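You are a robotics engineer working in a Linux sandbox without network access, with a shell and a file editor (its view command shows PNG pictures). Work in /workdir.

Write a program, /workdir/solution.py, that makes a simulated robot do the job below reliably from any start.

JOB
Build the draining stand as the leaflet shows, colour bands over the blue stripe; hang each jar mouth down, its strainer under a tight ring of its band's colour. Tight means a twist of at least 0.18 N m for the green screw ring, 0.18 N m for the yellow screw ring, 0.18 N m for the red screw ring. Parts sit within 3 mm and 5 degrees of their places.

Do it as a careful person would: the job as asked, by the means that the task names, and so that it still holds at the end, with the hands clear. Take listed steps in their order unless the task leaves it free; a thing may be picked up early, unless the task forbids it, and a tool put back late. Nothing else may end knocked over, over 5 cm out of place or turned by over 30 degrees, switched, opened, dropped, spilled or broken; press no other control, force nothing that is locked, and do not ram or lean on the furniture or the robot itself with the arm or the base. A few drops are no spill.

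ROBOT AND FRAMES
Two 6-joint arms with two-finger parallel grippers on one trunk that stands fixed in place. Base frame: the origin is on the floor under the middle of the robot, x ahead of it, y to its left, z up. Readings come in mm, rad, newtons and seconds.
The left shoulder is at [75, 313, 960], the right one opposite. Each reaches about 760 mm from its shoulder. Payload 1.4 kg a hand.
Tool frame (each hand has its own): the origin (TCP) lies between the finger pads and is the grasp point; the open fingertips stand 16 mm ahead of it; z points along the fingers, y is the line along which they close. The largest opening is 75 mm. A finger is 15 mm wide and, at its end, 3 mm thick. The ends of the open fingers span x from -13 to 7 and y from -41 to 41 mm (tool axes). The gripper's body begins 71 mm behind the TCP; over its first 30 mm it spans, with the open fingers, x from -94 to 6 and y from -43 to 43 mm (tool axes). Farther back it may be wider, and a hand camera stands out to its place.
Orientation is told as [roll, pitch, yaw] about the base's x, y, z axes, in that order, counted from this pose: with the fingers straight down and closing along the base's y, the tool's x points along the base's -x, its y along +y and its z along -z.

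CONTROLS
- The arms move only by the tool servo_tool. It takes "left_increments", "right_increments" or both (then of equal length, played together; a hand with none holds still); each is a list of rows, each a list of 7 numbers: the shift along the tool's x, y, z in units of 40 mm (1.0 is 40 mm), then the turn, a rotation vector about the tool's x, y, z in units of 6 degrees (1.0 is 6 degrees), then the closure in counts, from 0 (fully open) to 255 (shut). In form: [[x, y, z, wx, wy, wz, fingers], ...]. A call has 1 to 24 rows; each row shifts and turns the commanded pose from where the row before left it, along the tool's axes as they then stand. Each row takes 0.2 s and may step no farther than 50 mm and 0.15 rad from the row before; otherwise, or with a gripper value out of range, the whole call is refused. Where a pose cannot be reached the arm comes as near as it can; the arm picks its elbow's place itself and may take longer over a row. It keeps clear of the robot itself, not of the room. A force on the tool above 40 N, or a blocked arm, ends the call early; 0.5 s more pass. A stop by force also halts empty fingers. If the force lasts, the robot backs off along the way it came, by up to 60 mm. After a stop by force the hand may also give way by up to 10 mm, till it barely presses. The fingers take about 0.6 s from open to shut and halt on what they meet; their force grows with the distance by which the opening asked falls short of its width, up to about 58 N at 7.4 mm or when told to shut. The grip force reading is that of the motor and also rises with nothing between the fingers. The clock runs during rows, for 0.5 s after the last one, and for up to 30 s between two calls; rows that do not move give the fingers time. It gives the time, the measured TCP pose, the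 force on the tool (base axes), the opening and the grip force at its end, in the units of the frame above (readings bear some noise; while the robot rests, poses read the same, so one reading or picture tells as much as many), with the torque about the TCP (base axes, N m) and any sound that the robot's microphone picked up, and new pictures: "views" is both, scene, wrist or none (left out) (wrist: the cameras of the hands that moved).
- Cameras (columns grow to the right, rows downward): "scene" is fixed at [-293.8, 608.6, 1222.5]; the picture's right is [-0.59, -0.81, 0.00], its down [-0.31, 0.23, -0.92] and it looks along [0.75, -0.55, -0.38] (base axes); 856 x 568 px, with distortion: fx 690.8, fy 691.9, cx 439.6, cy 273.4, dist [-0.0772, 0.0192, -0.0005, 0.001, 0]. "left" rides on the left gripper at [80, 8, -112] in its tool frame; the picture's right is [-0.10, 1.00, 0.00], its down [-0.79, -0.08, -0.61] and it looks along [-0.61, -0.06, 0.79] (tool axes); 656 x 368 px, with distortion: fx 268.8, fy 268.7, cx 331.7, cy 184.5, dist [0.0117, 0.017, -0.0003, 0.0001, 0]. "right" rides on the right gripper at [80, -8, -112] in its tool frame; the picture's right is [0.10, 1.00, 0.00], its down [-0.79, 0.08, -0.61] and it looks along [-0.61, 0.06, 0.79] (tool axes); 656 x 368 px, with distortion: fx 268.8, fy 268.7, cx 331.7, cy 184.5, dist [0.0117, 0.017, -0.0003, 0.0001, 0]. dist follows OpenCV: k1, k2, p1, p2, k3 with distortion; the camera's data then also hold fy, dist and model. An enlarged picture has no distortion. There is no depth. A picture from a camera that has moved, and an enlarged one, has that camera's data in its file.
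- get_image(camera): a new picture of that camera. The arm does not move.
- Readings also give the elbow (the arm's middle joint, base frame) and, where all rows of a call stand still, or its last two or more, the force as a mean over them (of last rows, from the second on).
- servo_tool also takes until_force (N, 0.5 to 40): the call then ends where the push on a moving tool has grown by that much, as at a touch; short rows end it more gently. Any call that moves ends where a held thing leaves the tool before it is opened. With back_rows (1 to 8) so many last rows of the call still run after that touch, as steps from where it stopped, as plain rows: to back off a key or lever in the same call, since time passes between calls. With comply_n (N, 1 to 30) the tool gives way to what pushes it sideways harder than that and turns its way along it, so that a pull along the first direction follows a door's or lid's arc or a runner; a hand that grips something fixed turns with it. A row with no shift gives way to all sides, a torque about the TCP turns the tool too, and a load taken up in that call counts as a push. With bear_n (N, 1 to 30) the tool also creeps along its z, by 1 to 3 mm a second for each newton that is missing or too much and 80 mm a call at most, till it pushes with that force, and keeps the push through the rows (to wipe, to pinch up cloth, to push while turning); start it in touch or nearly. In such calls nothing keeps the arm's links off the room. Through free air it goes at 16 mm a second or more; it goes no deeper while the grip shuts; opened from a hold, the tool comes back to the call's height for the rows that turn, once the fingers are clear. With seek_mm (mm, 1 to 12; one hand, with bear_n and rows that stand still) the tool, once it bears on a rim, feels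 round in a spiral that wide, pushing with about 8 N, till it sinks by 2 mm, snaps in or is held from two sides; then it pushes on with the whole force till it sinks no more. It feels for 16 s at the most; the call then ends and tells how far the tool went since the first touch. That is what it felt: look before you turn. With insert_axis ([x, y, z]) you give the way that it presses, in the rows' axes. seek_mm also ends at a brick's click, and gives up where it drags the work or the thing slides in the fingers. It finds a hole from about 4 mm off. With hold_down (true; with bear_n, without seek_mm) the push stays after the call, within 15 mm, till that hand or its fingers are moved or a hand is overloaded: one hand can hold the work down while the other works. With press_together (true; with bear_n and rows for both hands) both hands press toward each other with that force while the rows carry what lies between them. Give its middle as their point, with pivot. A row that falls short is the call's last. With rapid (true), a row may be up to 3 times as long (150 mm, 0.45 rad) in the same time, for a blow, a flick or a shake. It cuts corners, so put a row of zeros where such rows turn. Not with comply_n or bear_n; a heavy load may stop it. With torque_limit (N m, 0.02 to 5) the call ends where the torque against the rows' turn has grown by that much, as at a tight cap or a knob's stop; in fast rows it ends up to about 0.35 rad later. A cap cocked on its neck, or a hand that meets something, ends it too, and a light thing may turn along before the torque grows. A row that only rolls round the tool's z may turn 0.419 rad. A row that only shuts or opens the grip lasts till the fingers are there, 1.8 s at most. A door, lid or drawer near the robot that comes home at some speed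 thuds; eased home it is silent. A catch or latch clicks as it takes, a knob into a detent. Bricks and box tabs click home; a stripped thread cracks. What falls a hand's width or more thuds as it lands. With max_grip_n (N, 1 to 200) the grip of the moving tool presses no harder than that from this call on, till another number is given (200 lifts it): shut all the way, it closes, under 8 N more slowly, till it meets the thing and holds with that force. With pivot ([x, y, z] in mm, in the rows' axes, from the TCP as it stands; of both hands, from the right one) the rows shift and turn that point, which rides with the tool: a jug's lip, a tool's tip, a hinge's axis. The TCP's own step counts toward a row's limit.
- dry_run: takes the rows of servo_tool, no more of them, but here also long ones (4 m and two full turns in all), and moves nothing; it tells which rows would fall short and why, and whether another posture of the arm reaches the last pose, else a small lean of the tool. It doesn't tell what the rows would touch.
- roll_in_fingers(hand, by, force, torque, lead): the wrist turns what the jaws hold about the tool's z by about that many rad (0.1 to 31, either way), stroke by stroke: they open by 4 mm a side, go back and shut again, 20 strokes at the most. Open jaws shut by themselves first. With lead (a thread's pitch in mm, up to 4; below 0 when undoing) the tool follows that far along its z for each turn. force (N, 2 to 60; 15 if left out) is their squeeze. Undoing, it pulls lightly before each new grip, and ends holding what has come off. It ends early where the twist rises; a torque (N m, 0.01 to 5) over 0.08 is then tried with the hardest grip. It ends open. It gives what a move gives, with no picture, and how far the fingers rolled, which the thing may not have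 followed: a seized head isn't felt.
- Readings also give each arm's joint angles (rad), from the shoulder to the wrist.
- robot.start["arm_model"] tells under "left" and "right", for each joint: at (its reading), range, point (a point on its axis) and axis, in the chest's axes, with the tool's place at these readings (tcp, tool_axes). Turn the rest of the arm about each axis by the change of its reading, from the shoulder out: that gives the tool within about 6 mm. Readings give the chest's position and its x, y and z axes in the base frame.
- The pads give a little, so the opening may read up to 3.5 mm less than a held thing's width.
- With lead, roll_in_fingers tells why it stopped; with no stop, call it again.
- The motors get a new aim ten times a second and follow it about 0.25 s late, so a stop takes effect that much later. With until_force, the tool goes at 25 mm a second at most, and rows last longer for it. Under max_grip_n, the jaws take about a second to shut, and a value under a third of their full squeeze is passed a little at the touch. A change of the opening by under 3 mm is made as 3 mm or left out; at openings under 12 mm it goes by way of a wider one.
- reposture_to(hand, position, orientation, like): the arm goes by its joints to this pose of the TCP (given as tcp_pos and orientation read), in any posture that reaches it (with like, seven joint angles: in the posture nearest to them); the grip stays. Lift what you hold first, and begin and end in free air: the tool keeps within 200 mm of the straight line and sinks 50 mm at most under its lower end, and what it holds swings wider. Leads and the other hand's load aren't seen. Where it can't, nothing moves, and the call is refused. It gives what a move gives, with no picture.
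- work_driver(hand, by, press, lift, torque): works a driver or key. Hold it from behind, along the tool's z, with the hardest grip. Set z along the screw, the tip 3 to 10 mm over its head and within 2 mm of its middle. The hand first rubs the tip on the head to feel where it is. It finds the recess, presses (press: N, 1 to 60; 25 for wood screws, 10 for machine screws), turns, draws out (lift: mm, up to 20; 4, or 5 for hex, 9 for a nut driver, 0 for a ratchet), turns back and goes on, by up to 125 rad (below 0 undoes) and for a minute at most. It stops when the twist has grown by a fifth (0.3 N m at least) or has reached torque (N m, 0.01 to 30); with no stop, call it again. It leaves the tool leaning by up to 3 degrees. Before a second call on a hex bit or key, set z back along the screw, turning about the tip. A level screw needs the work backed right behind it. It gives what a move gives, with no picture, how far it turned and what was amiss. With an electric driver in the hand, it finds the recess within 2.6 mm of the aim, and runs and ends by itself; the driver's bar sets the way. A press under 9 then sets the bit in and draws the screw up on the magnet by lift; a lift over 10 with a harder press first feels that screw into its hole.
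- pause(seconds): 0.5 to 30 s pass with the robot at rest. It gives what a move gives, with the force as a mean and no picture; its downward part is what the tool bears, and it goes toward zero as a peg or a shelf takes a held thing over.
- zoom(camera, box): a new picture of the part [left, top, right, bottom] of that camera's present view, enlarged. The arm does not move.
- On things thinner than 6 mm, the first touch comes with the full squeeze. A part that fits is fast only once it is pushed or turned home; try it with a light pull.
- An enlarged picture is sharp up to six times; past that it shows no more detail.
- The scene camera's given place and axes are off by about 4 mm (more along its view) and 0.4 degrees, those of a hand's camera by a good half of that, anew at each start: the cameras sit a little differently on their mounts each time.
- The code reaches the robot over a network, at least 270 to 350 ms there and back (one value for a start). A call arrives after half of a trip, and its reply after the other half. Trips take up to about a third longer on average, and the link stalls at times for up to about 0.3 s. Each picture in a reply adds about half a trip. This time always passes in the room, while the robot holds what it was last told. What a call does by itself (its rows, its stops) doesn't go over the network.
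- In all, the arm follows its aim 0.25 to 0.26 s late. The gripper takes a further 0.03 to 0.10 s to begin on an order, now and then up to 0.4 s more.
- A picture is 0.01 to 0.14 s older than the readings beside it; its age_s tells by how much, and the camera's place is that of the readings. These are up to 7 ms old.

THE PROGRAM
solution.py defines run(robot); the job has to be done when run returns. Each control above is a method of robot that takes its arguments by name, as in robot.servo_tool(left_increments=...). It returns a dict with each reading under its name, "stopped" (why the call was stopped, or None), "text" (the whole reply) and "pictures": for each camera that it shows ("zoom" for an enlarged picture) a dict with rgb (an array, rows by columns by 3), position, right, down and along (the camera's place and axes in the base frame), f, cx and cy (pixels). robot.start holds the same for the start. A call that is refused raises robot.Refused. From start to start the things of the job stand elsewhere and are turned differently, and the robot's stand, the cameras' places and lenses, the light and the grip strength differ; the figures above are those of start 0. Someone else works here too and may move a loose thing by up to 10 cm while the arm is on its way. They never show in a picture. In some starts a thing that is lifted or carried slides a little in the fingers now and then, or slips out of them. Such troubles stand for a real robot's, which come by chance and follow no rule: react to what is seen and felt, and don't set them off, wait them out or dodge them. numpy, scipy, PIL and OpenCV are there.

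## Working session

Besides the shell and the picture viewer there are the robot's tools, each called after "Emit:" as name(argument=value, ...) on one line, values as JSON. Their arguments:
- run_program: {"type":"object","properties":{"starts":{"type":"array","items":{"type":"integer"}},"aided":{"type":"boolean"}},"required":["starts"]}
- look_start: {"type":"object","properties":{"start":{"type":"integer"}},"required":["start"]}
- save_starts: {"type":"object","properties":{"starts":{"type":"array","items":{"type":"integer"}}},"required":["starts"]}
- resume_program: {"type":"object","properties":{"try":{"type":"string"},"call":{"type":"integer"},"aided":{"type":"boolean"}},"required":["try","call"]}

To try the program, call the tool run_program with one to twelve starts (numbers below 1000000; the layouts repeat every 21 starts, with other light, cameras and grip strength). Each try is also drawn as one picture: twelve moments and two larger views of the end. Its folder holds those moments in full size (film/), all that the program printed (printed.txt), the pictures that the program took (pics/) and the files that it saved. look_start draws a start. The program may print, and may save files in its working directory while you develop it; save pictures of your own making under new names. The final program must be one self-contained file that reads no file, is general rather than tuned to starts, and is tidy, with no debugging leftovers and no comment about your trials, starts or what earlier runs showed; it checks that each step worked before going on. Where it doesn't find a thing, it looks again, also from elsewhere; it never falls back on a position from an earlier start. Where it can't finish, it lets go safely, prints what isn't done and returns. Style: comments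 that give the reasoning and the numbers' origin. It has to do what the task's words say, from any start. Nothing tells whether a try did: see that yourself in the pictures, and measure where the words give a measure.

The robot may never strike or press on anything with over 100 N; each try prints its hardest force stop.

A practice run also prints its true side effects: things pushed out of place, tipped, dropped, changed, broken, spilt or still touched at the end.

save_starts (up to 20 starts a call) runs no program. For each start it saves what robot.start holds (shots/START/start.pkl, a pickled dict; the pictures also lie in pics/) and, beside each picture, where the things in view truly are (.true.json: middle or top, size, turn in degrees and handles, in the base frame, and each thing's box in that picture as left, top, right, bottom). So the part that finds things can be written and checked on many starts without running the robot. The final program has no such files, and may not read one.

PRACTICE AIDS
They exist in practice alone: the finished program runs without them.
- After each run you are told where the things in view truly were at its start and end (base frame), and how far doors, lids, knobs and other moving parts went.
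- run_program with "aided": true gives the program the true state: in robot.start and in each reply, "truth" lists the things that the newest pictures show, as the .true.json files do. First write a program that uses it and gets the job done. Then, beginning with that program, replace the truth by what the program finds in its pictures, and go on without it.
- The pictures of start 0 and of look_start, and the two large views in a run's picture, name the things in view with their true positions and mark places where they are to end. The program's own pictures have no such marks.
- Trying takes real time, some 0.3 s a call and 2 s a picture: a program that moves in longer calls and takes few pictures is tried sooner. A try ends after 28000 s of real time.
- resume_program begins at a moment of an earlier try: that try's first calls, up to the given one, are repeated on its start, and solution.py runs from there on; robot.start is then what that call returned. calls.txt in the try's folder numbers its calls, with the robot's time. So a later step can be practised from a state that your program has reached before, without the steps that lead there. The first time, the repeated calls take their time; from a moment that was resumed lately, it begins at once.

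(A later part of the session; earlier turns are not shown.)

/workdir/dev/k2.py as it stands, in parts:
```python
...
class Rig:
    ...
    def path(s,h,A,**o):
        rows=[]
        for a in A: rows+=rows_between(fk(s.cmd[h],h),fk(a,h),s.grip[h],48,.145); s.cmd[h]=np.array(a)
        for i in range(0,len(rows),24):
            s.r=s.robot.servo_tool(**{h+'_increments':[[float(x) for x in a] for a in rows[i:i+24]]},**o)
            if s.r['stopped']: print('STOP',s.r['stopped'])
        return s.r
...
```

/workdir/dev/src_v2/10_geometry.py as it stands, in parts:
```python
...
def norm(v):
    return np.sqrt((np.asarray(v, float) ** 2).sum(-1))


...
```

Emit:
run_program(starts=[127,128,130,131,132,134,135,136,138,143,145,146])

```text
start 127: the program ran to its end; ended at 1635 s after 1022 calls; force stops 0; side effects: none; picture: runs/033_start127/film.png
truly, at the start (base frame, mm): drip dish middle [403.0, 39.0, 746.0], turned -90.0 degrees; holed bar middle [406.0, 437.0, 765.0], turned 1.0 degrees; stand leg middle [498.0, 329.0, 785.0], turned -89.0 degrees; stand leg middle [499.0, 269.0, 785.0], turned -89.0 degrees; sprouting jar middle [592.0, -356.0, 786.0], turned 91.0 degrees; mesh strainer middle [267.0, -58.0, 741.0], turned 14.0 degrees; sprouting jar middle [519.0, -199.0, 796.0], turned -54.0 degrees; mesh strainer middle [303.0, 98.0, 741.0], turned 176.0 degrees; sprouting jar middle [448.0, -374.0, 796.0], turned -58.0 degrees; mesh strainer middle [304.0, -335.0, 751.0], turned 14.0 degrees; green screw ring middle [264.0, 252.0, 753.0], turned 32.0 degrees; yellow screw ring middle [308.0, 325.0, 753.0], turned -89.0 degrees; red screw ring middle [398.0, 327.0, 753.0], turned -89.0 degrees; draining stand parts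 board middle [407.0, 357.0, 748.0], turned -89.0 degrees; draining stand parts board middle [404.0, -282.0, 740.0], turned -92.0 degrees
truly, at the end (base frame, mm): drip dish middle [403.0, 39.0, 746.0], turned -90.0 degrees; holed bar middle [403.0, 38.0, 811.0], turned -90.0 degrees; stand leg middle [402.0, -85.0, 780.0], turned -90.0 degrees; stand leg middle [403.0, 162.0, 780.0], turned -90.0 degrees; sprouting jar middle [405.0, 112.0, 848.0], turned 163.0 degrees; mesh strainer middle [404.0, 37.0, 801.0], turned 170.0 degrees; sprouting jar middle [403.0, 38.0, 848.0], turned -87.0 degrees; mesh strainer middle [405.0, 112.0, 801.0], turned -28.0 degrees; sprouting jar middle [403.0, -35.0, 848.0], turned -122.0 degrees; mesh strainer middle [403.0, -35.0, 801.0], turned -157.0 degrees; green screw ring middle [405.0, 112.0, 800.0], turned 19.0 degrees; yellow screw ring middle [403.0, 38.0, 800.0], turned -14.0 degrees; red screw ring middle [403.0, -35.0, 800.0], turned 64.0 degrees; draining stand parts board middle [407.0, 357.0, 748.0], turned -89.0 degrees; draining stand parts board middle [404.0, -282.0, 740.0], turned -92.0 degrees
hang_jar: stopped in row 8 (right hand): the held thing left the tool; the commanded pose is now the measured one
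The stand is built and all three jars hang in it.

start 128: the program ran to its end; ended at 1461 s after 882 calls; force stops 0; side effects: none; picture: runs/033_start128/film.png
truly, at the start (base frame, mm): drip dish middle [440.0, 140.0, 746.0], turned -90.0 degrees; holed bar middle [410.0, 530.0, 765.0], turned 0.0 degrees; stand leg middle [500.0, 420.0, 785.0], turned -90.0 degrees; stand leg middle [500.0, 360.0, 785.0], turned -90.0 degrees; sprouting jar middle [311.0, 2.0, 786.0], turned -45.0 degrees; mesh strainer middle [609.0, -340.0, 741.0], turned -36.0 degrees; sprouting jar middle [349.0, -224.0, 796.0], turned -131.0 degrees; mesh strainer middle [336.0, -358.0, 741.0], turned 51.0 degrees; sprouting jar middle [349.0, -92.0, 796.0], turned -95.0 degrees; mesh strainer middle [570.0, -200.0, 747.0], turned 47.0 degrees; green screw ring middle [263.0, 268.0, 743.0], turned 54.0 degrees; yellow screw ring middle [310.0, 420.0, 753.0], turned -90.0 degrees; red screw ring middle [400.0, 420.0, 753.0], turned -90.0 degrees; napkin middle [581.0, -443.0, 757.0], its own corners [[689.0, -446.0, 741.0], [591.0, -408.0, 735.0], [471.0, -418.0, 736.0], [561.0, -502.0, 736.0]], 16% lying open; draining stand parts board middle [410.0, 450.0, 748.0], turned -90.0 degrees; draining stand parts board middle [410.0, -170.0, 740.0], turned -90.0 degrees
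truly, at the end (base frame, mm): drip dish middle [440.0, 140.0, 746.0], turned -90.0 degrees; holed bar middle [441.0, 140.0, 811.0], turned -90.0 degrees; stand leg middle [440.0, 16.0, 780.0], turned -90.0 degrees; stand leg middle [440.0, 264.0, 780.0], turned -90.0 degrees; sprouting jar middle [441.0, 213.0, 848.0], turned 176.0 degrees; mesh strainer middle [441.0, 213.0, 801.0], turned 149.0 degrees; sprouting jar middle [442.0, 66.0, 848.0], turned 164.0 degrees; mesh strainer middle [442.0, 65.0, 801.0], turned -103.0 degrees; sprouting jar middle [442.0, 140.0, 848.0], turned -175.0 degrees; mesh strainer middle [442.0, 140.0, 801.0], turned 77.0 degrees; green screw ring middle [441.0, 213.0, 800.0], turned -120.0 degrees; yellow screw ring middle [442.0, 140.0, 800.0], turned 75.0 degrees; red screw ring middle [442.0, 66.0, 800.0], turned -36.0 degrees; draining stand parts board middle [410.0, 450.0, 748.0], turned -90.0 degrees; draining stand parts board middle [410.0, -170.0, 740.0], turned -90.0 degrees
The stand is built and all three jars hang in it.

start 130: the program ran to its end; ended at 1547 s after 902 calls; force stops 0; side effects: none; picture: runs/033_start130/film.png
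truly, at the start (base frame, mm): drip dish middle [407.0, 143.0, 746.0], turned -100.0 degrees; holed bar middle [410.0, 530.0, 765.0], turned 0.0 degrees; stand leg middle [500.0, 420.0, 785.0], turned -90.0 degrees; stand leg middle [500.0, 360.0, 785.0], turned -90.0 degrees; sprouting jar middle [552.0, 212.0, 786.0], turned 34.0 degrees; mesh strainer middle [273.0, -58.0, 751.0], turned 131.0 degrees; sprouting jar middle [392.0, -89.0, 796.0], turned -151.0 degrees; mesh strainer middle [436.0, -373.0, 741.0], turned -150.0 degrees; sprouting jar middle [290.0, -132.0, 796.0], turned 175.0 degrees; mesh strainer middle [296.0, -228.0, 751.0], turned -143.0 degrees; green screw ring middle [538.0, 307.0, 751.0], turned 63.0 degrees; yellow screw ring middle [310.0, 420.0, 753.0], turned -90.0 degrees; red screw ring middle [400.0, 420.0, 753.0], turned -90.0 degrees; draining stand parts board middle [410.0, -170.0, 740.0], turned -90.0 degrees; draining stand parts board middle [410.0, 450.0, 748.0], turned -90.0 degrees
truly, at the end (base frame, mm): drip dish middle [407.0, 143.0, 746.0], turned -100.0 degrees; holed bar middle [408.0, 142.0, 811.0], turned -100.0 degrees; stand leg middle [429.0, 265.0, 780.0], turned -100.0 degrees; stand leg middle [386.0, 21.0, 780.0], turned -100.0 degrees; sprouting jar middle [422.0, 216.0, 848.0], turned 78.0 degrees; mesh strainer middle [422.0, 216.0, 801.0], turned 14.0 degrees; sprouting jar middle [396.0, 69.0, 848.0], turned 18.0 degrees; mesh strainer middle [396.0, 70.0, 801.0], turned -137.0 degrees; sprouting jar middle [409.0, 142.0, 848.0], turned -59.0 degrees; mesh strainer middle [410.0, 142.0, 801.0], turned 80.0 degrees; green screw ring middle [422.0, 216.0, 800.0], turned 82.0 degrees; yellow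 screw ring middle [409.0, 142.0, 800.0], turned -55.0 degrees; red screw ring middle [396.0, 69.0, 800.0], turned -3.0 degrees; draining stand parts board middle [410.0, 450.0, 748.0], turned -90.0 degrees; draining stand parts board middle [410.0, -170.0, 740.0], turned -90.0 degrees
The stand is built and all three jars hang in it.

start 131: the program ran to its end; ended at 1652 s after 998 calls; force stops 0; side effects: none; picture: runs/033_start131/film.png
truly, at the start (base frame, mm): drip dish middle [407.0, 94.0, 746.0], turned -81.0 degrees; holed bar middle [403.0, 501.0, 765.0], turned 0.0 degrees; stand leg middle [493.0, 391.0, 785.0], turned -90.0 degrees; stand leg middle [493.0, 331.0, 785.0], turned -90.0 degrees; sprouting jar middle [508.0, -36.0, 763.0], turned 173.0 degrees; mesh strainer middle [480.0, -245.0, 751.0], turned 1.0 degrees; sprouting jar middle [279.0, -20.0, 762.0], turned 177.0 degrees; mesh strainer middle [590.0, -200.0, 741.0], turned 72.0 degrees; sprouting jar middle [425.0, -344.0, 796.0], turned 95.0 degrees; mesh strainer middle [665.0, -277.0, 741.0], turned -61.0 degrees; green screw ring middle [309.0, 322.0, 753.0], turned -64.0 degrees; yellow screw ring middle [303.0, 391.0, 753.0], turned -90.0 degrees; red screw ring middle [393.0, 391.0, 753.0], turned -90.0 degrees; napkin middle [581.0, -494.0, 757.0], its own corners [[689.0, -496.0, 741.0], [591.0, -458.0, 735.0], [471.0, -468.0, 736.0], [560.0, -552.0, 736.0]], 16% lying open; draining stand parts board middle [394.0, -232.0, 740.0], turned -94.0 degrees; draining stand parts board middle [403.0, 421.0, 748.0], turned -90.0 degrees
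truly, at the end (base frame, mm): drip dish middle [407.0, 94.0, 746.0], turned -81.0 degrees; holed bar middle [407.0, 94.0, 811.0], turned -82.0 degrees; stand leg middle [425.0, -29.0, 780.0], turned -81.0 degrees; stand leg middle [388.0, 217.0, 780.0], turned -81.0 degrees; sprouting jar middle [397.0, 167.0, 848.0], turned 12.0 degrees; mesh strainer middle [419.0, 20.0, 801.0], turned 86.0 degrees; sprouting jar middle [419.0, 19.0, 848.0], turned -149.0 degrees; mesh strainer middle [407.0, 92.0, 801.0], turned -108.0 degrees; sprouting jar middle [407.0, 93.0, 848.0], turned -173.0 degrees; mesh strainer middle [397.0, 167.0, 801.0], turned -134.0 degrees; green screw ring middle [397.0, 167.0, 800.0], turned 23.0 degrees; yellow screw ring middle [407.0, 93.0, 800.0], turned 7.0 degrees; red screw ring middle [419.0, 19.0, 800.0], turned -14.0 degrees; draining stand parts board middle [403.0, 421.0, 748.0], turned -90.0 degrees; draining stand parts board middle [394.0, -232.0, 740.0], turned -94.0 degrees
The stand is built and all three jars hang in it.

start 132: the program ran to its end; ended at 1618 s after 1005 calls; force stops 0; side effects: none; picture: runs/033_start132/film.png
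truly, at the start (base frame, mm): drip dish middle [525.0, 186.0, 746.0], turned -96.0 degrees; holed bar middle [511.0, 606.0, 765.0], turned 2.0 degrees; stand leg middle [605.0, 499.0, 785.0], turned -88.0 degrees; stand leg middle [607.0, 439.0, 785.0], turned -88.0 degrees; sprouting jar middle [534.0, -172.0, 796.0], turned 81.0 degrees; mesh strainer middle [654.0, 109.0, 741.0], turned -56.0 degrees; sprouting jar middle [364.0, -262.0, 796.0], turned 98.0 degrees; mesh strainer middle [655.0, -183.0, 748.0], turned -1.0 degrees; sprouting jar middle [550.0, -340.0, 762.0], turned -177.0 degrees; mesh strainer middle [505.0, -364.0, 741.0], turned 66.0 degrees; green screw ring middle [370.0, 226.0, 743.0], turned -117.0 degrees; yellow screw ring middle [415.0, 493.0, 753.0], turned -88.0 degrees; red screw ring middle [505.0, 496.0, 753.0], turned -88.0 degrees; draining stand parts board middle [492.0, -135.0, 740.0], turned -84.0 degrees; napkin middle [681.0, -393.0, 757.0], its own corners [[789.0, -396.0, 741.0], [691.0, -358.0, 735.0], [571.0, -368.0, 736.0], [661.0, -452.0, 736.0]], 16% lying open; draining stand parts board middle [514.0, 526.0, 748.0], turned -88.0 degrees
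truly, at the end (base frame, mm): drip dish middle [525.0, 186.0, 746.0], turned -96.0 degrees; holed bar middle [526.0, 185.0, 811.0], turned -96.0 degrees; stand leg middle [513.0, 63.0, 780.0], turned -95.0 degrees; stand leg middle [538.0, 309.0, 780.0], turned -96.0 degrees; sprouting jar middle [526.0, 186.0, 848.0], turned -120.0 degrees; mesh strainer middle [520.0, 113.0, 801.0], turned 60.0 degrees; sprouting jar middle [520.0, 113.0, 848.0], turned 152.0 degrees; mesh strainer middle [535.0, 258.0, 801.0], turned 64.0 degrees; sprouting jar middle [534.0, 258.0, 848.0], turned -38.0 degrees; mesh strainer middle [526.0, 185.0, 801.0], turned 86.0 degrees; green screw ring middle [534.0, 258.0, 800.0], turned -144.0 degrees; yellow screw ring middle [526.0, 186.0, 800.0], turned 40.0 degrees; red screw ring middle [520.0, 113.0, 800.0], turned 16.0 degrees; draining stand parts board middle [514.0, 526.0, 748.0], turned -88.0 degrees
The stand is built and all three jars hang in it.

start 134: the program ran to its end; ended at 1601 s after 1034 calls; force stops 0; side effects: none; picture: runs/033_start134/film.png
truly, at the start (base frame, mm): drip dish middle [538.0, 42.0, 746.0], turned -94.0 degrees; holed bar middle [511.0, 448.0, 765.0], turned 1.0 degrees; stand leg middle [604.0, 340.0, 785.0], turned -89.0 degrees; stand leg middle [605.0, 280.0, 785.0], turned -89.0 degrees; sprouting jar middle [639.0, -201.0, 796.0], turned 98.0 degrees; mesh strainer middle [358.0, -262.0, 751.0], turned 42.0 degrees; sprouting jar middle [413.0, -53.0, 786.0], turned -115.0 degrees; mesh strainer middle [360.0, 85.0, 741.0], turned -155.0 degrees; sprouting jar middle [387.0, -153.0, 796.0], turned -128.0 degrees; mesh strainer middle [456.0, -226.0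, 751.0], turned -91.0 degrees; green screw ring middle [419.0, 165.0, 743.0], turned 0.0 degrees; yellow screw ring middle [414.0, 335.0, 753.0], turned -89.0 degrees; red screw ring middle [504.0, 337.0, 753.0], turned -89.0 degrees; draining stand parts board middle [513.0, 368.0, 748.0], turned -89.0 degrees; draining stand parts board middle [497.0, -269.0, 740.0], turned -95.0 degrees
truly, at the end (base frame, mm): drip dish middle [539.0, 42.0, 746.0], turned -94.0 degrees; holed bar middle [539.0, 42.0, 811.0], turned -94.0 degrees; stand leg middle [531.0, -82.0, 780.0], turned -94.0 degrees; stand leg middle [547.0, 166.0, 780.0], turned -93.0 degrees; sprouting jar middle [545.0, 115.0, 848.0], turned -16.0 degrees; mesh strainer middle [545.0, 115.0, 801.0], turned -82.0 degrees; sprouting jar middle [535.0, -33.0, 848.0], turned -49.0 degrees; mesh strainer middle [536.0, -33.0, 801.0], turned 140.0 degrees; sprouting jar middle [540.0, 41.0, 848.0], turned 177.0 degrees; mesh strainer middle [540.0, 41.0, 801.0], turned -173.0 degrees; green screw ring middle [545.0, 115.0, 800.0], turned -59.0 degrees; yellow screw ring middle [540.0, 41.0, 800.0], turned 165.0 degrees; red screw ring middle [535.0, -33.0, 800.0], turned 50.0 degrees; draining stand parts board middle [513.0, 368.0, 748.0], turned -89.0 degrees; draining stand parts board middle [497.0, -269.0, 740.0], turned -95.0 degrees
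The stand is built and all three jars hang in it.

start 135: the program ran to its end; ended at 1729 s after 1004 calls; force stops 0; side effects: none; picture: runs/033_start135/film.png
truly, at the start (base frame, mm): drip dish middle [490.0, 140.0, 746.0], turned -90.0 degrees; holed bar middle [456.0, 564.0, 765.0], turned 6.0 degrees; stand leg middle [557.0, 464.0, 785.0], turned -84.0 degrees; stand leg middle [563.0, 404.0, 785.0], turned -84.0 degrees; sprouting jar middle [535.0, -85.0, 796.0], turned -44.0 degrees; mesh strainer middle [621.0, -82.0, 751.0], turned 19.0 degrees; sprouting jar middle [373.0, -33.0, 796.0], turned -175.0 degrees; mesh strainer middle [321.0, 152.0, 741.0], turned -40.0 degrees; sprouting jar middle [409.0, -348.0, 762.0], turned 0.0 degrees; mesh strainer middle [314.0, 72.0, 741.0], turned 89.0 degrees; green screw ring middle [604.0, 184.0, 743.0], turned 40.0 degrees; yellow screw ring middle [368.0, 445.0, 753.0], turned -84.0 degrees; red screw ring middle [457.0, 454.0, 753.0], turned -84.0 degrees; draining stand parts board middle [464.0, 485.0, 748.0], turned -84.0 degrees; draining stand parts board middle [493.0, -155.0, 740.0], turned -91.0 degrees; napkin middle [631.0, -444.0, 757.0], its own corners [[739.0, -446.0, 741.0], [641.0, -408.0, 735.0], [521.0, -418.0, 736.0], [610.0, -502.0, 736.0]], 16% lying open
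truly, at the end (base frame, mm): drip dish middle [490.0, 140.0, 746.0], turned -90.0 degrees; holed bar middle [490.0, 140.0, 811.0], turned -90.0 degrees; stand leg middle [490.0, 16.0, 780.0], turned -90.0 degrees; stand leg middle [490.0, 264.0, 780.0], turned -90.0 degrees; sprouting jar middle [491.0, 214.0, 848.0], turned 32.0 degrees; mesh strainer middle [491.0, 214.0, 801.0], turned -50.0 degrees; sprouting jar middle [489.0, 140.0, 848.0], turned 59.0 degrees; mesh strainer middle [490.0, 67.0, 801.0], turned 18.0 degrees; sprouting jar middle [489.0, 67.0, 848.0], turned -136.0 degrees; mesh strainer middle [490.0, 140.0, 801.0], turned 55.0 degrees; green screw ring middle [491.0, 214.0, 800.0], turned 97.0 degrees; yellow screw ring middle [489.0, 140.0, 800.0], turned 32.0 degrees; red screw ring middle [489.0, 67.0, 800.0], turned 18.0 degrees; draining stand parts board middle [464.0, 485.0, 748.0], turned -84.0 degrees
hang_jar: the strainer isn't where it was
The stand is built and all three jars hang in it.

start 136: the program ran to its end; ended at 1566 s after 973 calls; force stops 0; side effects: none; picture: runs/033_start136/film.png
truly, at the start (base frame, mm): drip dish middle [472.0, 40.0, 746.0], turned -96.0 degrees; holed bar middle [456.0, 425.0, 765.0], turned -1.0 degrees; stand leg middle [544.0, 313.0, 785.0], turned -91.0 degrees; stand leg middle [542.0, 253.0, 785.0], turned -91.0 degrees; sprouting jar middle [309.0, -14.0, 786.0], turned 170.0 degrees; mesh strainer middle [331.0, 70.0, 741.0], turned 148.0 degrees; sprouting jar middle [603.0, -108.0, 786.0], turned -147.0 degrees; mesh strainer middle [403.0, -204.0, 751.0], turned 105.0 degrees; sprouting jar middle [446.0, -384.0, 796.0], turned -76.0 degrees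; mesh strainer middle [738.0, -368.0, 741.0], turned -96.0 degrees; green screw ring middle [507.0, 503.0, 743.0], turned -174.0 degrees; yellow screw ring middle [354.0, 317.0, 753.0], turned -91.0 degrees; red screw ring middle [444.0, 315.0, 753.0], turned -91.0 degrees; draining stand parts board middle [454.0, 345.0, 748.0], turned -91.0 degrees; draining stand parts board middle [446.0, -269.0, 740.0], turned -93.0 degrees; napkin middle [632.0, -543.0, 757.0], its own corners [[739.0, -546.0, 741.0], [641.0, -508.0, 735.0], [521.0, -518.0, 736.0], [611.0, -602.0, 736.0]], 16% lying open
truly, at the end (base frame, mm): drip dish middle [472.0, 40.0, 746.0], turned -96.0 degrees; holed bar middle [473.0, 40.0, 811.0], turned -96.0 degrees; stand leg middle [461.0, -84.0, 780.0], turned -96.0 degrees; stand leg middle [485.0, 163.0, 780.0], turned -96.0 degrees; sprouting jar middle [466.0, -34.0, 848.0], turned -158.0 degrees; mesh strainer middle [467.0, -34.0, 801.0], turned 101.0 degrees; sprouting jar middle [481.0, 114.0, 848.0], turned 171.0 degrees; mesh strainer middle [474.0, 39.0, 801.0], turned -99.0 degrees; sprouting jar middle [473.0, 39.0, 848.0], turned -13.0 degrees; mesh strainer middle [481.0, 114.0, 801.0], turned 159.0 degrees; green screw ring middle [481.0, 114.0, 800.0], turned 55.0 degrees; yellow screw ring middle [473.0, 39.0, 800.0], turned -33.0 degrees; red screw ring middle [466.0, -34.0, 800.0], turned -71.0 degrees; draining stand parts board middle [454.0, 345.0, 748.0], turned -91.0 degrees; draining stand parts board middle [446.0, -269.0, 740.0], turned -93.0 degrees
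truly, parts that move: pizza box right back ear turns from 90 (shut) to 0 (open) degrees: 0 at the start, 0 to 0 on the way, 0 at the end; pizza box right lid wing turns from 90 (shut) to 0 (open) degrees: 0 at the start, 0 to 0 on the way, 0 at the end; pizza box right side turns from 90 (shut) to 0 (open) degrees: 0 at the start, 0 to 0 on the way, 0 at the end
The stand is built and all three jars hang in it.

start 138: the program ran to its end; ended at 1613 s after 981 calls; force stops 0; side effects: none; picture: runs/033_start138/film.png
truly, at the start (base frame, mm): drip dish middle [454.0, 142.0, 746.0], turned -82.0 degrees; holed bar middle [464.0, 542.0, 765.0], turned 2.0 degrees; stand leg middle [558.0, 436.0, 785.0], turned -88.0 degrees; stand leg middle [561.0, 376.0, 785.0], turned -88.0 degrees; sprouting jar middle [640.0, -217.0, 786.0], turned 10.0 degrees; mesh strainer middle [548.0, -169.0, 751.0], turned 87.0 degrees; sprouting jar middle [413.0, -382.0, 762.0], turned -9.0 degrees; mesh strainer middle [657.0, -361.0, 741.0], turned -99.0 degrees; sprouting jar middle [546.0, -75.0, 796.0], turned 52.0 degrees; mesh strainer middle [302.0, -143.0, 749.0], turned 155.0 degrees; green screw ring middle [330.0, 332.0, 751.0], turned 28.0 degrees; yellow screw ring middle [368.0, 428.0, 753.0], turned -88.0 degrees; red screw ring middle [458.0, 432.0, 753.0], turned -88.0 degrees; draining stand parts board middle [457.0, -170.0, 740.0], turned -91.0 degrees; draining stand parts board middle [467.0, 462.0, 748.0], turned -88.0 degrees; draining stand leaflet middle [737.0, 155.0, 868.0], turned -90.0 degrees
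truly, at the end (base frame, mm): drip dish middle [454.0, 142.0, 746.0], turned -82.0 degrees; holed bar middle [454.0, 142.0, 811.0], turned -83.0 degrees; stand leg middle [471.0, 19.0, 780.0], turned -82.0 degrees; stand leg middle [438.0, 265.0, 780.0], turned -82.0 degrees; sprouting jar middle [446.0, 214.0, 848.0], turned -17.0 degrees; mesh strainer middle [463.0, 69.0, 801.0], turned 112.0 degrees; sprouting jar middle [463.0, 68.0, 848.0], turned -49.0 degrees; mesh strainer middle [446.0, 214.0, 801.0], turned 117.0 degrees; sprouting jar middle [455.0, 143.0, 848.0], turned -91.0 degrees; mesh strainer middle [455.0, 142.0, 801.0], turned -141.0 degrees; green screw ring middle [446.0, 214.0, 800.0], turned 140.0 degrees; yellow screw ring middle [455.0, 143.0, 800.0], turned 41.0 degrees; red screw ring middle [463.0, 68.0, 800.0], turned 22.0 degrees; draining stand parts board middle [467.0, 462.0, 748.0], turned -88.0 degrees
The stand is built and all three jars hang in it.

start 143: the program ran to its end; ended at 1797 s after 1112 calls; force stops 0; side effects: none; picture: runs/033_start143/film.png
truly, at the start (base frame, mm): drip dish middle [527.0, 44.0, 746.0], turned -86.0 degrees; holed bar middle [535.0, 455.0, 765.0], turned -9.0 degrees; stand leg middle [607.0, 333.0, 785.0], turned -99.0 degrees; stand leg middle [598.0, 273.0, 785.0], turned -99.0 degrees; sprouting jar middle [643.0, 53.0, 786.0], turned 70.0 degrees; mesh strainer middle [586.0, -170.0, 751.0], turned -22.0 degrees; sprouting jar middle [381.0, -160.0, 796.0], turned 142.0 degrees; mesh strainer middle [418.0, -283.0, 751.0], turned 29.0 degrees; sprouting jar middle [743.0, -246.0, 762.0], turned 95.0 degrees; mesh strainer middle [420.0, 40.0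, 741.0], turned -121.0 degrees; green screw ring middle [381.0, 296.0, 753.0], turned 72.0 degrees; yellow screw ring middle [419.0, 361.0, 753.0], turned -99.0 degrees; red screw ring middle [508.0, 348.0, 753.0], turned -99.0 degrees; draining stand parts board middle [523.0, 376.0, 748.0], turned -99.0 degrees; draining stand parts board middle [523.0, -269.0, 740.0], turned -89.0 degrees
truly, at the end (base frame, mm): drip dish middle [527.0, 44.0, 746.0], turned -86.0 degrees; holed bar middle [527.0, 43.0, 811.0], turned -87.0 degrees; stand leg middle [535.0, -80.0, 780.0], turned -86.0 degrees; stand leg middle [519.0, 167.0, 780.0], turned -86.0 degrees; sprouting jar middle [527.0, 43.0, 848.0], turned 16.0 degrees; mesh strainer middle [524.0, 117.0, 801.0], turned -50.0 degrees; sprouting jar middle [532.0, -31.0, 848.0], turned 79.0 degrees; mesh strainer middle [532.0, -31.0, 801.0], turned 11.0 degrees; sprouting jar middle [523.0, 117.0, 848.0], turned 96.0 degrees; mesh strainer middle [528.0, 43.0, 801.0], turned -108.0 degrees; green screw ring middle [523.0, 117.0, 800.0], turned -46.0 degrees; yellow screw ring middle [527.0, 43.0, 800.0], turned 147.0 degrees; red screw ring middle [532.0, -31.0, 800.0], turned 57.0 degrees; draining stand parts board middle [523.0, 376.0, 748.0], turned -99.0 degrees
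hang_jar: the jar isn't where it was
The stand is built and all three jars hang in it.

start 145: the program ran to its end; ended at 1826 s after 1122 calls; force stops 0; side effects: none; picture: runs/033_start145/film.png
truly, at the start (base frame, mm): drip dish middle [469.0, 142.0, 746.0], turned -83.0 degrees; holed bar middle [458.0, 544.0, 765.0], turned -2.0 degrees; stand leg middle [544.0, 431.0, 785.0], turned -92.0 degrees; stand leg middle [542.0, 371.0, 785.0], turned -92.0 degrees; sprouting jar middle [601.0, 6.0, 786.0], turned 147.0 degrees; mesh strainer middle [476.0, -265.0, 751.0], turned -179.0 degrees; sprouting jar middle [685.0, -167.0, 762.0], turned 97.0 degrees; mesh strainer middle [345.0, -44.0, 751.0], turned 47.0 degrees; sprouting jar middle [574.0, -270.0, 796.0], turned -94.0 degrees; mesh strainer middle [313.0, -234.0, 749.0], turned 75.0 degrees; green screw ring middle [320.0, 352.0, 753.0], turned 34.0 degrees; yellow screw ring middle [354.0, 437.0, 753.0], turned -92.0 degrees; red screw ring middle [444.0, 434.0, 753.0], turned -92.0 degrees; draining stand parts board middle [455.0, 464.0, 748.0], turned -92.0 degrees; draining stand parts board middle [467.0, -162.0, 740.0], turned -89.0 degrees; napkin middle [631.0, -443.0, 757.0], its own corners [[739.0, -446.0, 741.0], [641.0, -408.0, 735.0], [521.0, -418.0, 736.0], [611.0, -502.0, 736.0]], 16% lying open
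truly, at the end (base frame, mm): drip dish middle [469.0, 142.0, 746.0], turned -83.0 degrees; holed bar middle [470.0, 142.0, 811.0], turned -83.0 degrees; stand leg middle [485.0, 19.0, 780.0], turned -83.0 degrees; stand leg middle [454.0, 265.0, 780.0], turned -83.0 degrees; sprouting jar middle [460.0, 214.0, 848.0], turned 162.0 degrees; mesh strainer middle [480.0, 68.0, 801.0], turned -95.0 degrees; sprouting jar middle [471.0, 141.0, 848.0], turned 66.0 degrees; mesh strainer middle [472.0, 141.0, 801.0], turned -40.0 degrees; sprouting jar middle [480.0, 68.0, 848.0], turned 116.0 degrees; mesh strainer middle [461.0, 214.0, 801.0], turned -29.0 degrees; green screw ring middle [460.0, 214.0, 800.0], turned 117.0 degrees; yellow screw ring middle [471.0, 141.0, 800.0], turned 75.0 degrees; red screw ring middle [480.0, 68.0, 800.0], turned -5.0 degrees; draining stand parts board middle [455.0, 464.0, 748.0], turned -92.0 degrees
hang_jar: stopped in row 5 (right hand): the held thing left the tool; the commanded pose is now the measured one
hang_jar: stopped in row 7 (right hand): the held thing left the tool; the commanded pose is now the measured one
The stand is built and all three jars hang in it.

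start 146: the program ran to its end; ended at 1686 s after 1051 calls; force stops 0; side effects: none; picture: runs/033_start146/film.png
truly, at the start (base frame, mm): drip dish middle [420.0, 42.0, 746.0], turned -94.0 degrees; holed bar middle [412.0, 442.0, 765.0], turned 0.0 degrees; stand leg middle [502.0, 332.0, 785.0], turned -90.0 degrees; stand leg middle [502.0, 272.0, 785.0], turned -90.0 degrees; sprouting jar middle [628.0, -366.0, 762.0], turned 105.0 degrees; mesh strainer middle [260.0, -5.0, 741.0], turned 33.0 degrees; sprouting jar middle [490.0, -374.0, 796.0], turned -9.0 degrees; mesh strainer middle [281.0, -359.0, 751.0], turned -128.0 degrees; sprouting jar middle [258.0, -214.0, 796.0], turned 7.0 degrees; mesh strainer middle [409.0, -416.0, 751.0], turned -179.0 degrees; green screw ring middle [306.0, 101.0, 743.0], turned 51.0 degrees; yellow screw ring middle [312.0, 332.0, 753.0], turned -90.0 degrees; red screw ring middle [402.0, 332.0, 753.0], turned -90.0 degrees; draining stand parts board middle [412.0, 362.0, 748.0], turned -90.0 degrees; draining stand parts board middle [396.0, -286.0, 740.0], turned -84.0 degrees; draining stand leaflet middle [747.0, 19.0, 868.0], turned -87.0 degrees
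truly, at the end (base frame, mm): drip dish middle [420.0, 42.0, 746.0], turned -94.0 degrees; holed bar middle [420.0, 42.0, 811.0], turned -95.0 degrees; stand leg middle [410.0, -82.0, 780.0], turned -94.0 degrees; stand leg middle [430.0, 166.0, 780.0], turned -95.0 degrees; sprouting jar middle [427.0, 115.0, 848.0], turned -24.0 degrees; mesh strainer middle [428.0, 115.0, 801.0], turned 99.0 degrees; sprouting jar middle [420.0, 41.0, 848.0], turned -137.0 degrees; mesh strainer middle [415.0, -31.0, 801.0], turned 169.0 degrees; sprouting jar middle [415.0, -31.0, 848.0], turned 70.0 degrees; mesh strainer middle [420.0, 41.0, 801.0], turned 175.0 degrees; green screw ring middle [427.0, 115.0, 800.0], turned -83.0 degrees; yellow screw ring middle [420.0, 41.0, 800.0], turned -28.0 degrees; red screw ring middle [415.0, -31.0, 800.0], turned 52.0 degrees; draining stand parts board middle [412.0, 362.0, 748.0], turned -90.0 degrees; draining stand parts board middle [396.0, -286.0, 740.0], turned -84.0 degrees
hang_jar: the jar isn't where it was
The stand is built and all three jars hang in it.
```

```bash
cd /workdir/dev; cat > meas.py <<'E'
import numpy as np,sys
def check(n,dish,bar,legs,jars,strs,rings):
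    def F(p):
        a=np.radians(p[3]); return np.array([[np.cos(a),np.sin(a)],[-np.sin(a),np.cos(a)]])
    loc=lambda f,p:F(f)@(np.array(p[:2])-f[:2])
    hole=[-74,0,74]  # green, yellow, red along the bar's x
    off=lambda f,ps,xs:max(min(np.linalg.norm(loc(f,p)-[x,0]) for x in xs) for p in ps)
    rel=lambda ps:max(min(np.linalg.norm(np.subtract(p[:2],j[:2])) for j in jars) for p in ps)
    colour=max(np.linalg.norm(loc(bar,r)-[x,0]) for r,x in zip(rings,hole))
    print(n,'legs %.1f bar %.1f/%d deg  jar-in-bar %.1f (in dish frame %.1f) ring-at-band %.1f ring-on-jar %.1f strainer-on-jar %.1f'%(off(dish,legs,(-124,124)),off(dish,[bar],(0,)),bar[3]-dish[3],off(bar,jars,hole),off(dish,jars,hole),colour,rel(rings),rel(strs)))
D={127:((403,39,0,-90),(403,38,0,-90),[(402,-85),(403,162)],[(405,112),(403,38),(403,-35)],[(404,37),(405,112),(403,-35)],[(405,112),(403,38),(403,-35)]),
128:((440,140,0,-90),(441,140,0,-90),[(440,16),(440,264)],[(441,213),(442,66),(442,140)],[(441,213),(442,65),(442,140)],[(441,213),(442,140),(442,66)]),
130:((407,143,0,-100),(408,142,0,-100),[(429,265),(386,21)],[(422,216),(396,69),(409,142)],[(422,216),(396,70),(410,142)],[(422,216),(409,142),(396,69)]),
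131:((407,94,0,-81),(407,94,0,-82),[(425,-29),(388,217)],[(397,167),(419,19),(407,93)],[(419,20),(407,92),(397,167)],[(397,167),(407,93),(419,19)]),
132:((525,186,0,-96),(526,185,0,-96),[(513,63),(538,309)],[(526,186),(520,113),(534,258)],[(520,113),(535,258),(526,185)],[(534,258),(526,186),(520,113)]),
134:((539,42,0,-94),(539,42,0,-94),[(531,-82),(547,166)],[(545,115),(535,-33),(540,41)],[(545,115),(536,-33),(540,41)],[(545,115),(540,41),(535,-33)]),
135:((490,140,0,-90),(490,140,0,-90),[(490,16),(490,264)],[(491,214),(489,140),(489,67)],[(491,214),(490,67),(490,140)],[(491,214),(489,140),(489,67)]),
136:((472,40,0,-96),(473,40,0,-96),[(461,-84),(485,163)],[(466,-34),(481,114),(473,39)],[(467,-34),(474,39),(481,114)],[(481,114),(473,39),(466,-34)]),
138:((454,142,0,-82),(454,142,0,-83),[(471,19),(438,265)],[(446,214),(463,68),(455,143)],[(463,69),(446,214),(455,142)],[(446,214),(455,143),(463,68)]),
143:((527,44,0,-86),(527,43,0,-87),[(535,-80),(519,167)],[(527,43),(532,-31),(523,117)],[(524,117),(532,-31),(528,43)],[(523,117),(527,43),(532,-31)]),
145:((469,142,0,-83),(470,142,0,-83),[(485,19),(454,265)],[(460,214),(471,141),(480,68)],[(480,68),(472,141),(461,214)],[(460,214),(471,141),(480,68)]),
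146:((420,42,0,-94),(420,42,0,-95),[(410,-82),(430,166)],[(427,115),(420,41),(415,-31)],[(428,115),(415,-31),(420,41)],[(427,115),(420,41),(415,-31)])}
if __name__=='__main__':
    for n,d in D.items(): check(n,*d)
E
python meas.py; cd ../runs; python - <<'E'
import cv2,numpy as np,glob,os
ims=[]
for d in sorted(glob.glob('033_start*')):
    fs=sorted((f for f in glob.glob(d+'/pics/*.png') if 'zoom' not in f),key=lambda f:int(os.path.basename(f).split('_')[0]))
    im=cv2.resize(cv2.imread(fs[-2]),(432,243)); cv2.putText(im,d[9:],(5,18),0,0.6,(0,0,255),2); ims.append(im)
cv2.imwrite('/workdir/view/a.png',np.vstack([np.hstack(ims[i:i+3]) for i in range(0,12,3)]))
E
```

```text
127 legs 1.0 bar 1.0/0 deg  jar-in-bar 2.0 (in dish frame 2.2) ring-at-band 2.0 ring-on-jar 0.0 strainer-on-jar 1.4
128 legs 0.0 bar 1.0/0 deg  jar-in-bar 1.0 (in dish frame 2.0) ring-at-band 1.0 ring-on-jar 0.0 strainer-on-jar 1.0
130 legs 0.5 bar 1.4/0 deg  jar-in-bar 1.6 (in dish frame 2.2) ring-at-band 1.6 ring-on-jar 0.0 strainer-on-jar 1.0
131 legs 1.5 bar 0.0/-1 deg  jar-in-bar 2.4 (in dish frame 2.0) ring-at-band 2.4 ring-on-jar 0.0 strainer-on-jar 1.0
132 legs 1.0 bar 1.4/0 deg  jar-in-bar 2.4 (in dish frame 2.8) ring-at-band 2.4 ring-on-jar 0.0 strainer-on-jar 1.0
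134 legs 0.7 bar 0.0/0 deg  jar-in-bar 1.7 (in dish frame 1.7) ring-at-band 1.7 ring-on-jar 0.0 strainer-on-jar 1.0
135 legs 0.0 bar 0.0/0 deg  jar-in-bar 1.4 (in dish frame 1.4) ring-at-band 1.4 ring-on-jar 0.0 strainer-on-jar 1.0
136 legs 2.1 bar 1.0/0 deg  jar-in-bar 1.0 (in dish frame 1.8) ring-at-band 1.0 ring-on-jar 0.0 strainer-on-jar 1.0
138 legs 1.3 bar 0.0/-1 deg  jar-in-bar 1.8 (in dish frame 2.6) ring-at-band 1.8 ring-on-jar 0.0 strainer-on-jar 1.0
143 legs 1.0 bar 1.0/-1 deg  jar-in-bar 1.1 (in dish frame 1.4) ring-at-band 1.1 ring-on-jar 0.0 strainer-on-jar 1.0
145 legs 0.9 bar 1.0/0 deg  jar-in-bar 1.7 (in dish frame 2.2) ring-at-band 1.7 ring-on-jar 0.0 strainer-on-jar 1.0
146 legs 1.4 bar 0.0/-1 deg  jar-in-bar 1.6 (in dish frame 2.0) ring-at-band 1.6 ring-on-jar 0.0 strainer-on-jar 1.0
```

View /workdir/view/a.png

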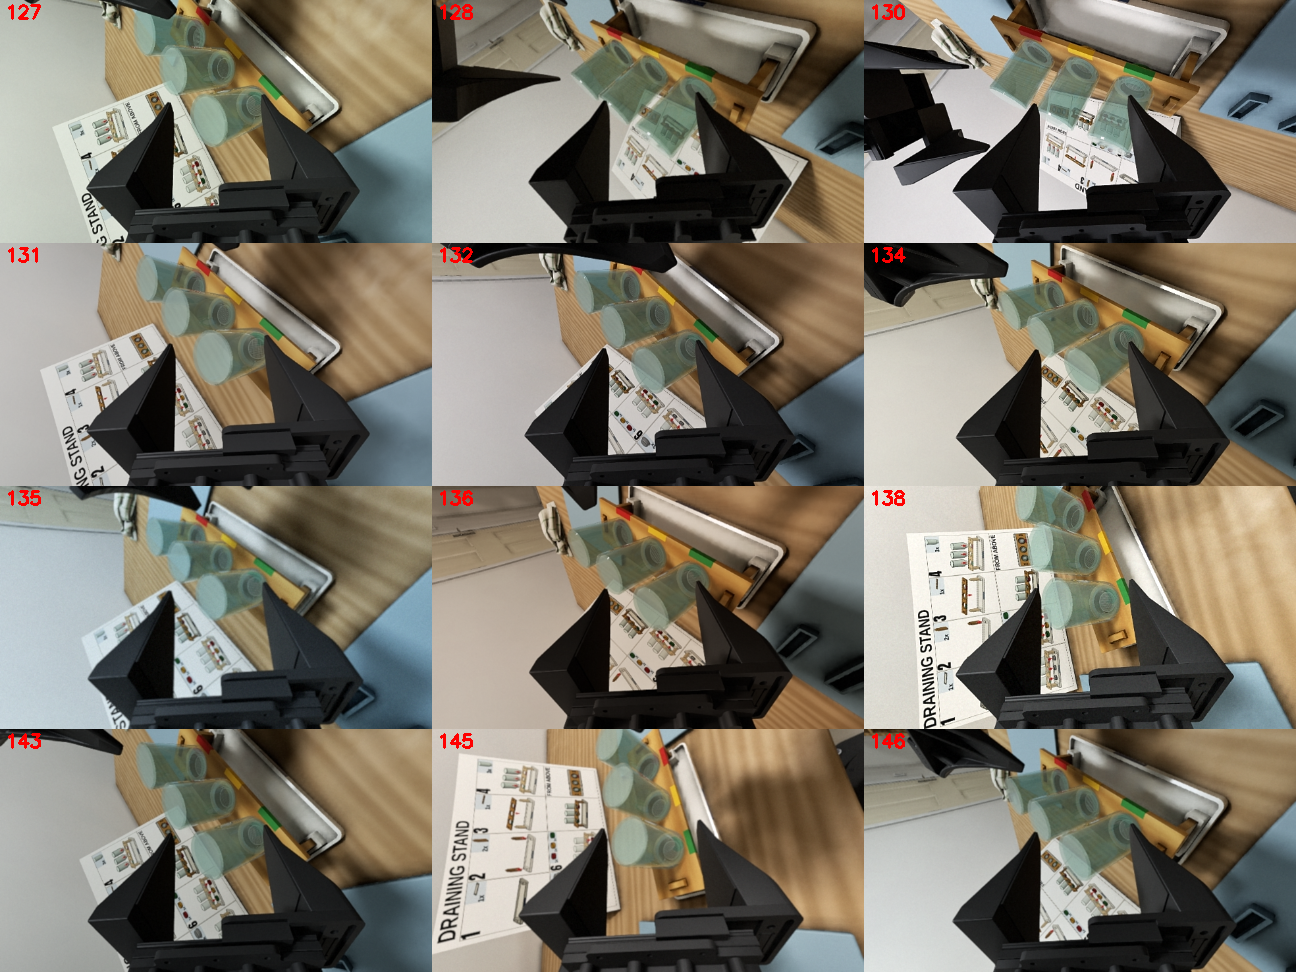

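```bash
cd /workdir/runs; for n in 127 145; do echo == $n; ls 033_start$n/pics/*.png | xargs -n1 basename | sed 's/.png//; s/_zoom/z/; s/_left/L/; s/_right/R/' | sort -n | awk '$1+0>190' | tr '\n' ' '; echo; done
```

```text
== 127
192z 193z 212L 213R 215z 216z 222R 224z 231R 238R 239L 241z 242z 245z 246z 265R 266L 268z 269z 275L 277z 288L 292L 294z 299z 308L 310z 317R 319z 331R 338R 339L 341z 342z 345z 346z 364R 365L 367z 368z 376R 378z 392R 394z 402R 410R 411L 413z 414z 418z 419z 457L 458R 460z 461z 464z 465z 483L 484R 486z 487z 493R 495z 504R 508R 510z 517z 531R 533z 537R 539z 548R 555R 556L 558z 559z 562z 563z 576R 577L 579z 580z 585L 587z 595L 602L 603R 605z 606z 609z 610z 620L 621R 623z 624z 631R 633z 648R 650z 659R 667R 668L 670z 671z 675z 676z 710L 711R 713z 714z 722z 723z 737L 738R 740z 741z 746R 748z 761R 764R 766z 769z 782R 784z 790R 792z 806R 814R 815L 817z 818z 823z 824z 838R 839L 841z 842z 849R 851z 864R 871R 872L 874z 875z 880z 881z 897R 898L 900z 901z 907R 909z 923R 925z 938R 942L 945z 948z 955R 957z 967R 972R 973L 975z 976z 979z 980z 1011L 1012R 1014z 1015z 1036L 1037R 1039z 1040z 1047z 1048z 1069L 1070R 1072z 1073z 1077L 1080R 
== 145
204L 205R 207z 208z 213R 215z 229R 232R 234z 238z 254R 256z 261R 263z 276R 282R 283L 285z 287z 292z 293z 311R 312L 314z 315z 321L 324z 336L 343L 344R 346z 347z 352z 353z 370L 371R 373z 374z 381R 383z 398R 400z 413R 420R 421L 423z 424z 427z 428z 464L 465R 467z 468z 471z 472z 491L 492R 494z 495z 500R 502z 519R 522R 525z 529z 543R 545z 549R 551z 569R 573R 575z 583z 594R 596z 601R 603z 618R 626R 627L 629z 630z 633z 634z 651R 652L 654z 655z 661L 663z 671L 677L 678R 680z 681z 684z 685z 697L 698R 700z 701z 707R 709z 724R 726z 739R 745R 746L 748z 749z 753z 754z 785L 786R 788z 789z 792z 793z 812L 813R 815z 816z 820R 822z 834R 838R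 840z 850R 854L 857z 860z 864R 866z 879R 884R 886z 890z 903R 905z 910R 911L 913z 914z 922R 929R 930L 932z 933z 936z 937z 952R 953L 955z 956z 962L 964z 980L 987L 988R 990z 991z 998z 999z 1016L 1017R 1019z 1020z 1027R 1029z 1041R 1043z 1058R 1062L 1065z 1068z 1073R 1075z 1084R 1089R 1090L 1092z 1093z 1101z 1102z 1141L 1142R 1144z 1145z 1148z 1149z 1168L 1169R 1171z 1172z 1176L 1179R 
```

```bash
cd /workdir/runs; python - <<'E'
import cv2,numpy as np
L=[('127',f) for f in '495_zoom 504_right 508_right 510_zoom 517_zoom 531_right'.split()]+[('145',f) for f in '549_right 569_right 573_right 575_zoom 583_zoom 594_right 840_zoom 850_right 857_zoom 866_zoom 879_right 886_zoom'.split()]
ims=[]
for n,f in L:
    im=cv2.resize(cv2.imread(f'033_start{n}/pics/{f}.png'),(400,224)); cv2.putText(im,n+' '+f,(5,18),0,0.6,(0,0,255),2); ims.append(im)
cv2.imwrite('/workdir/view/a.png',np.vstack([np.hstack(ims[i:i+3]) for i in range(0,18,3)]))
E
```

```text
(no output)
```

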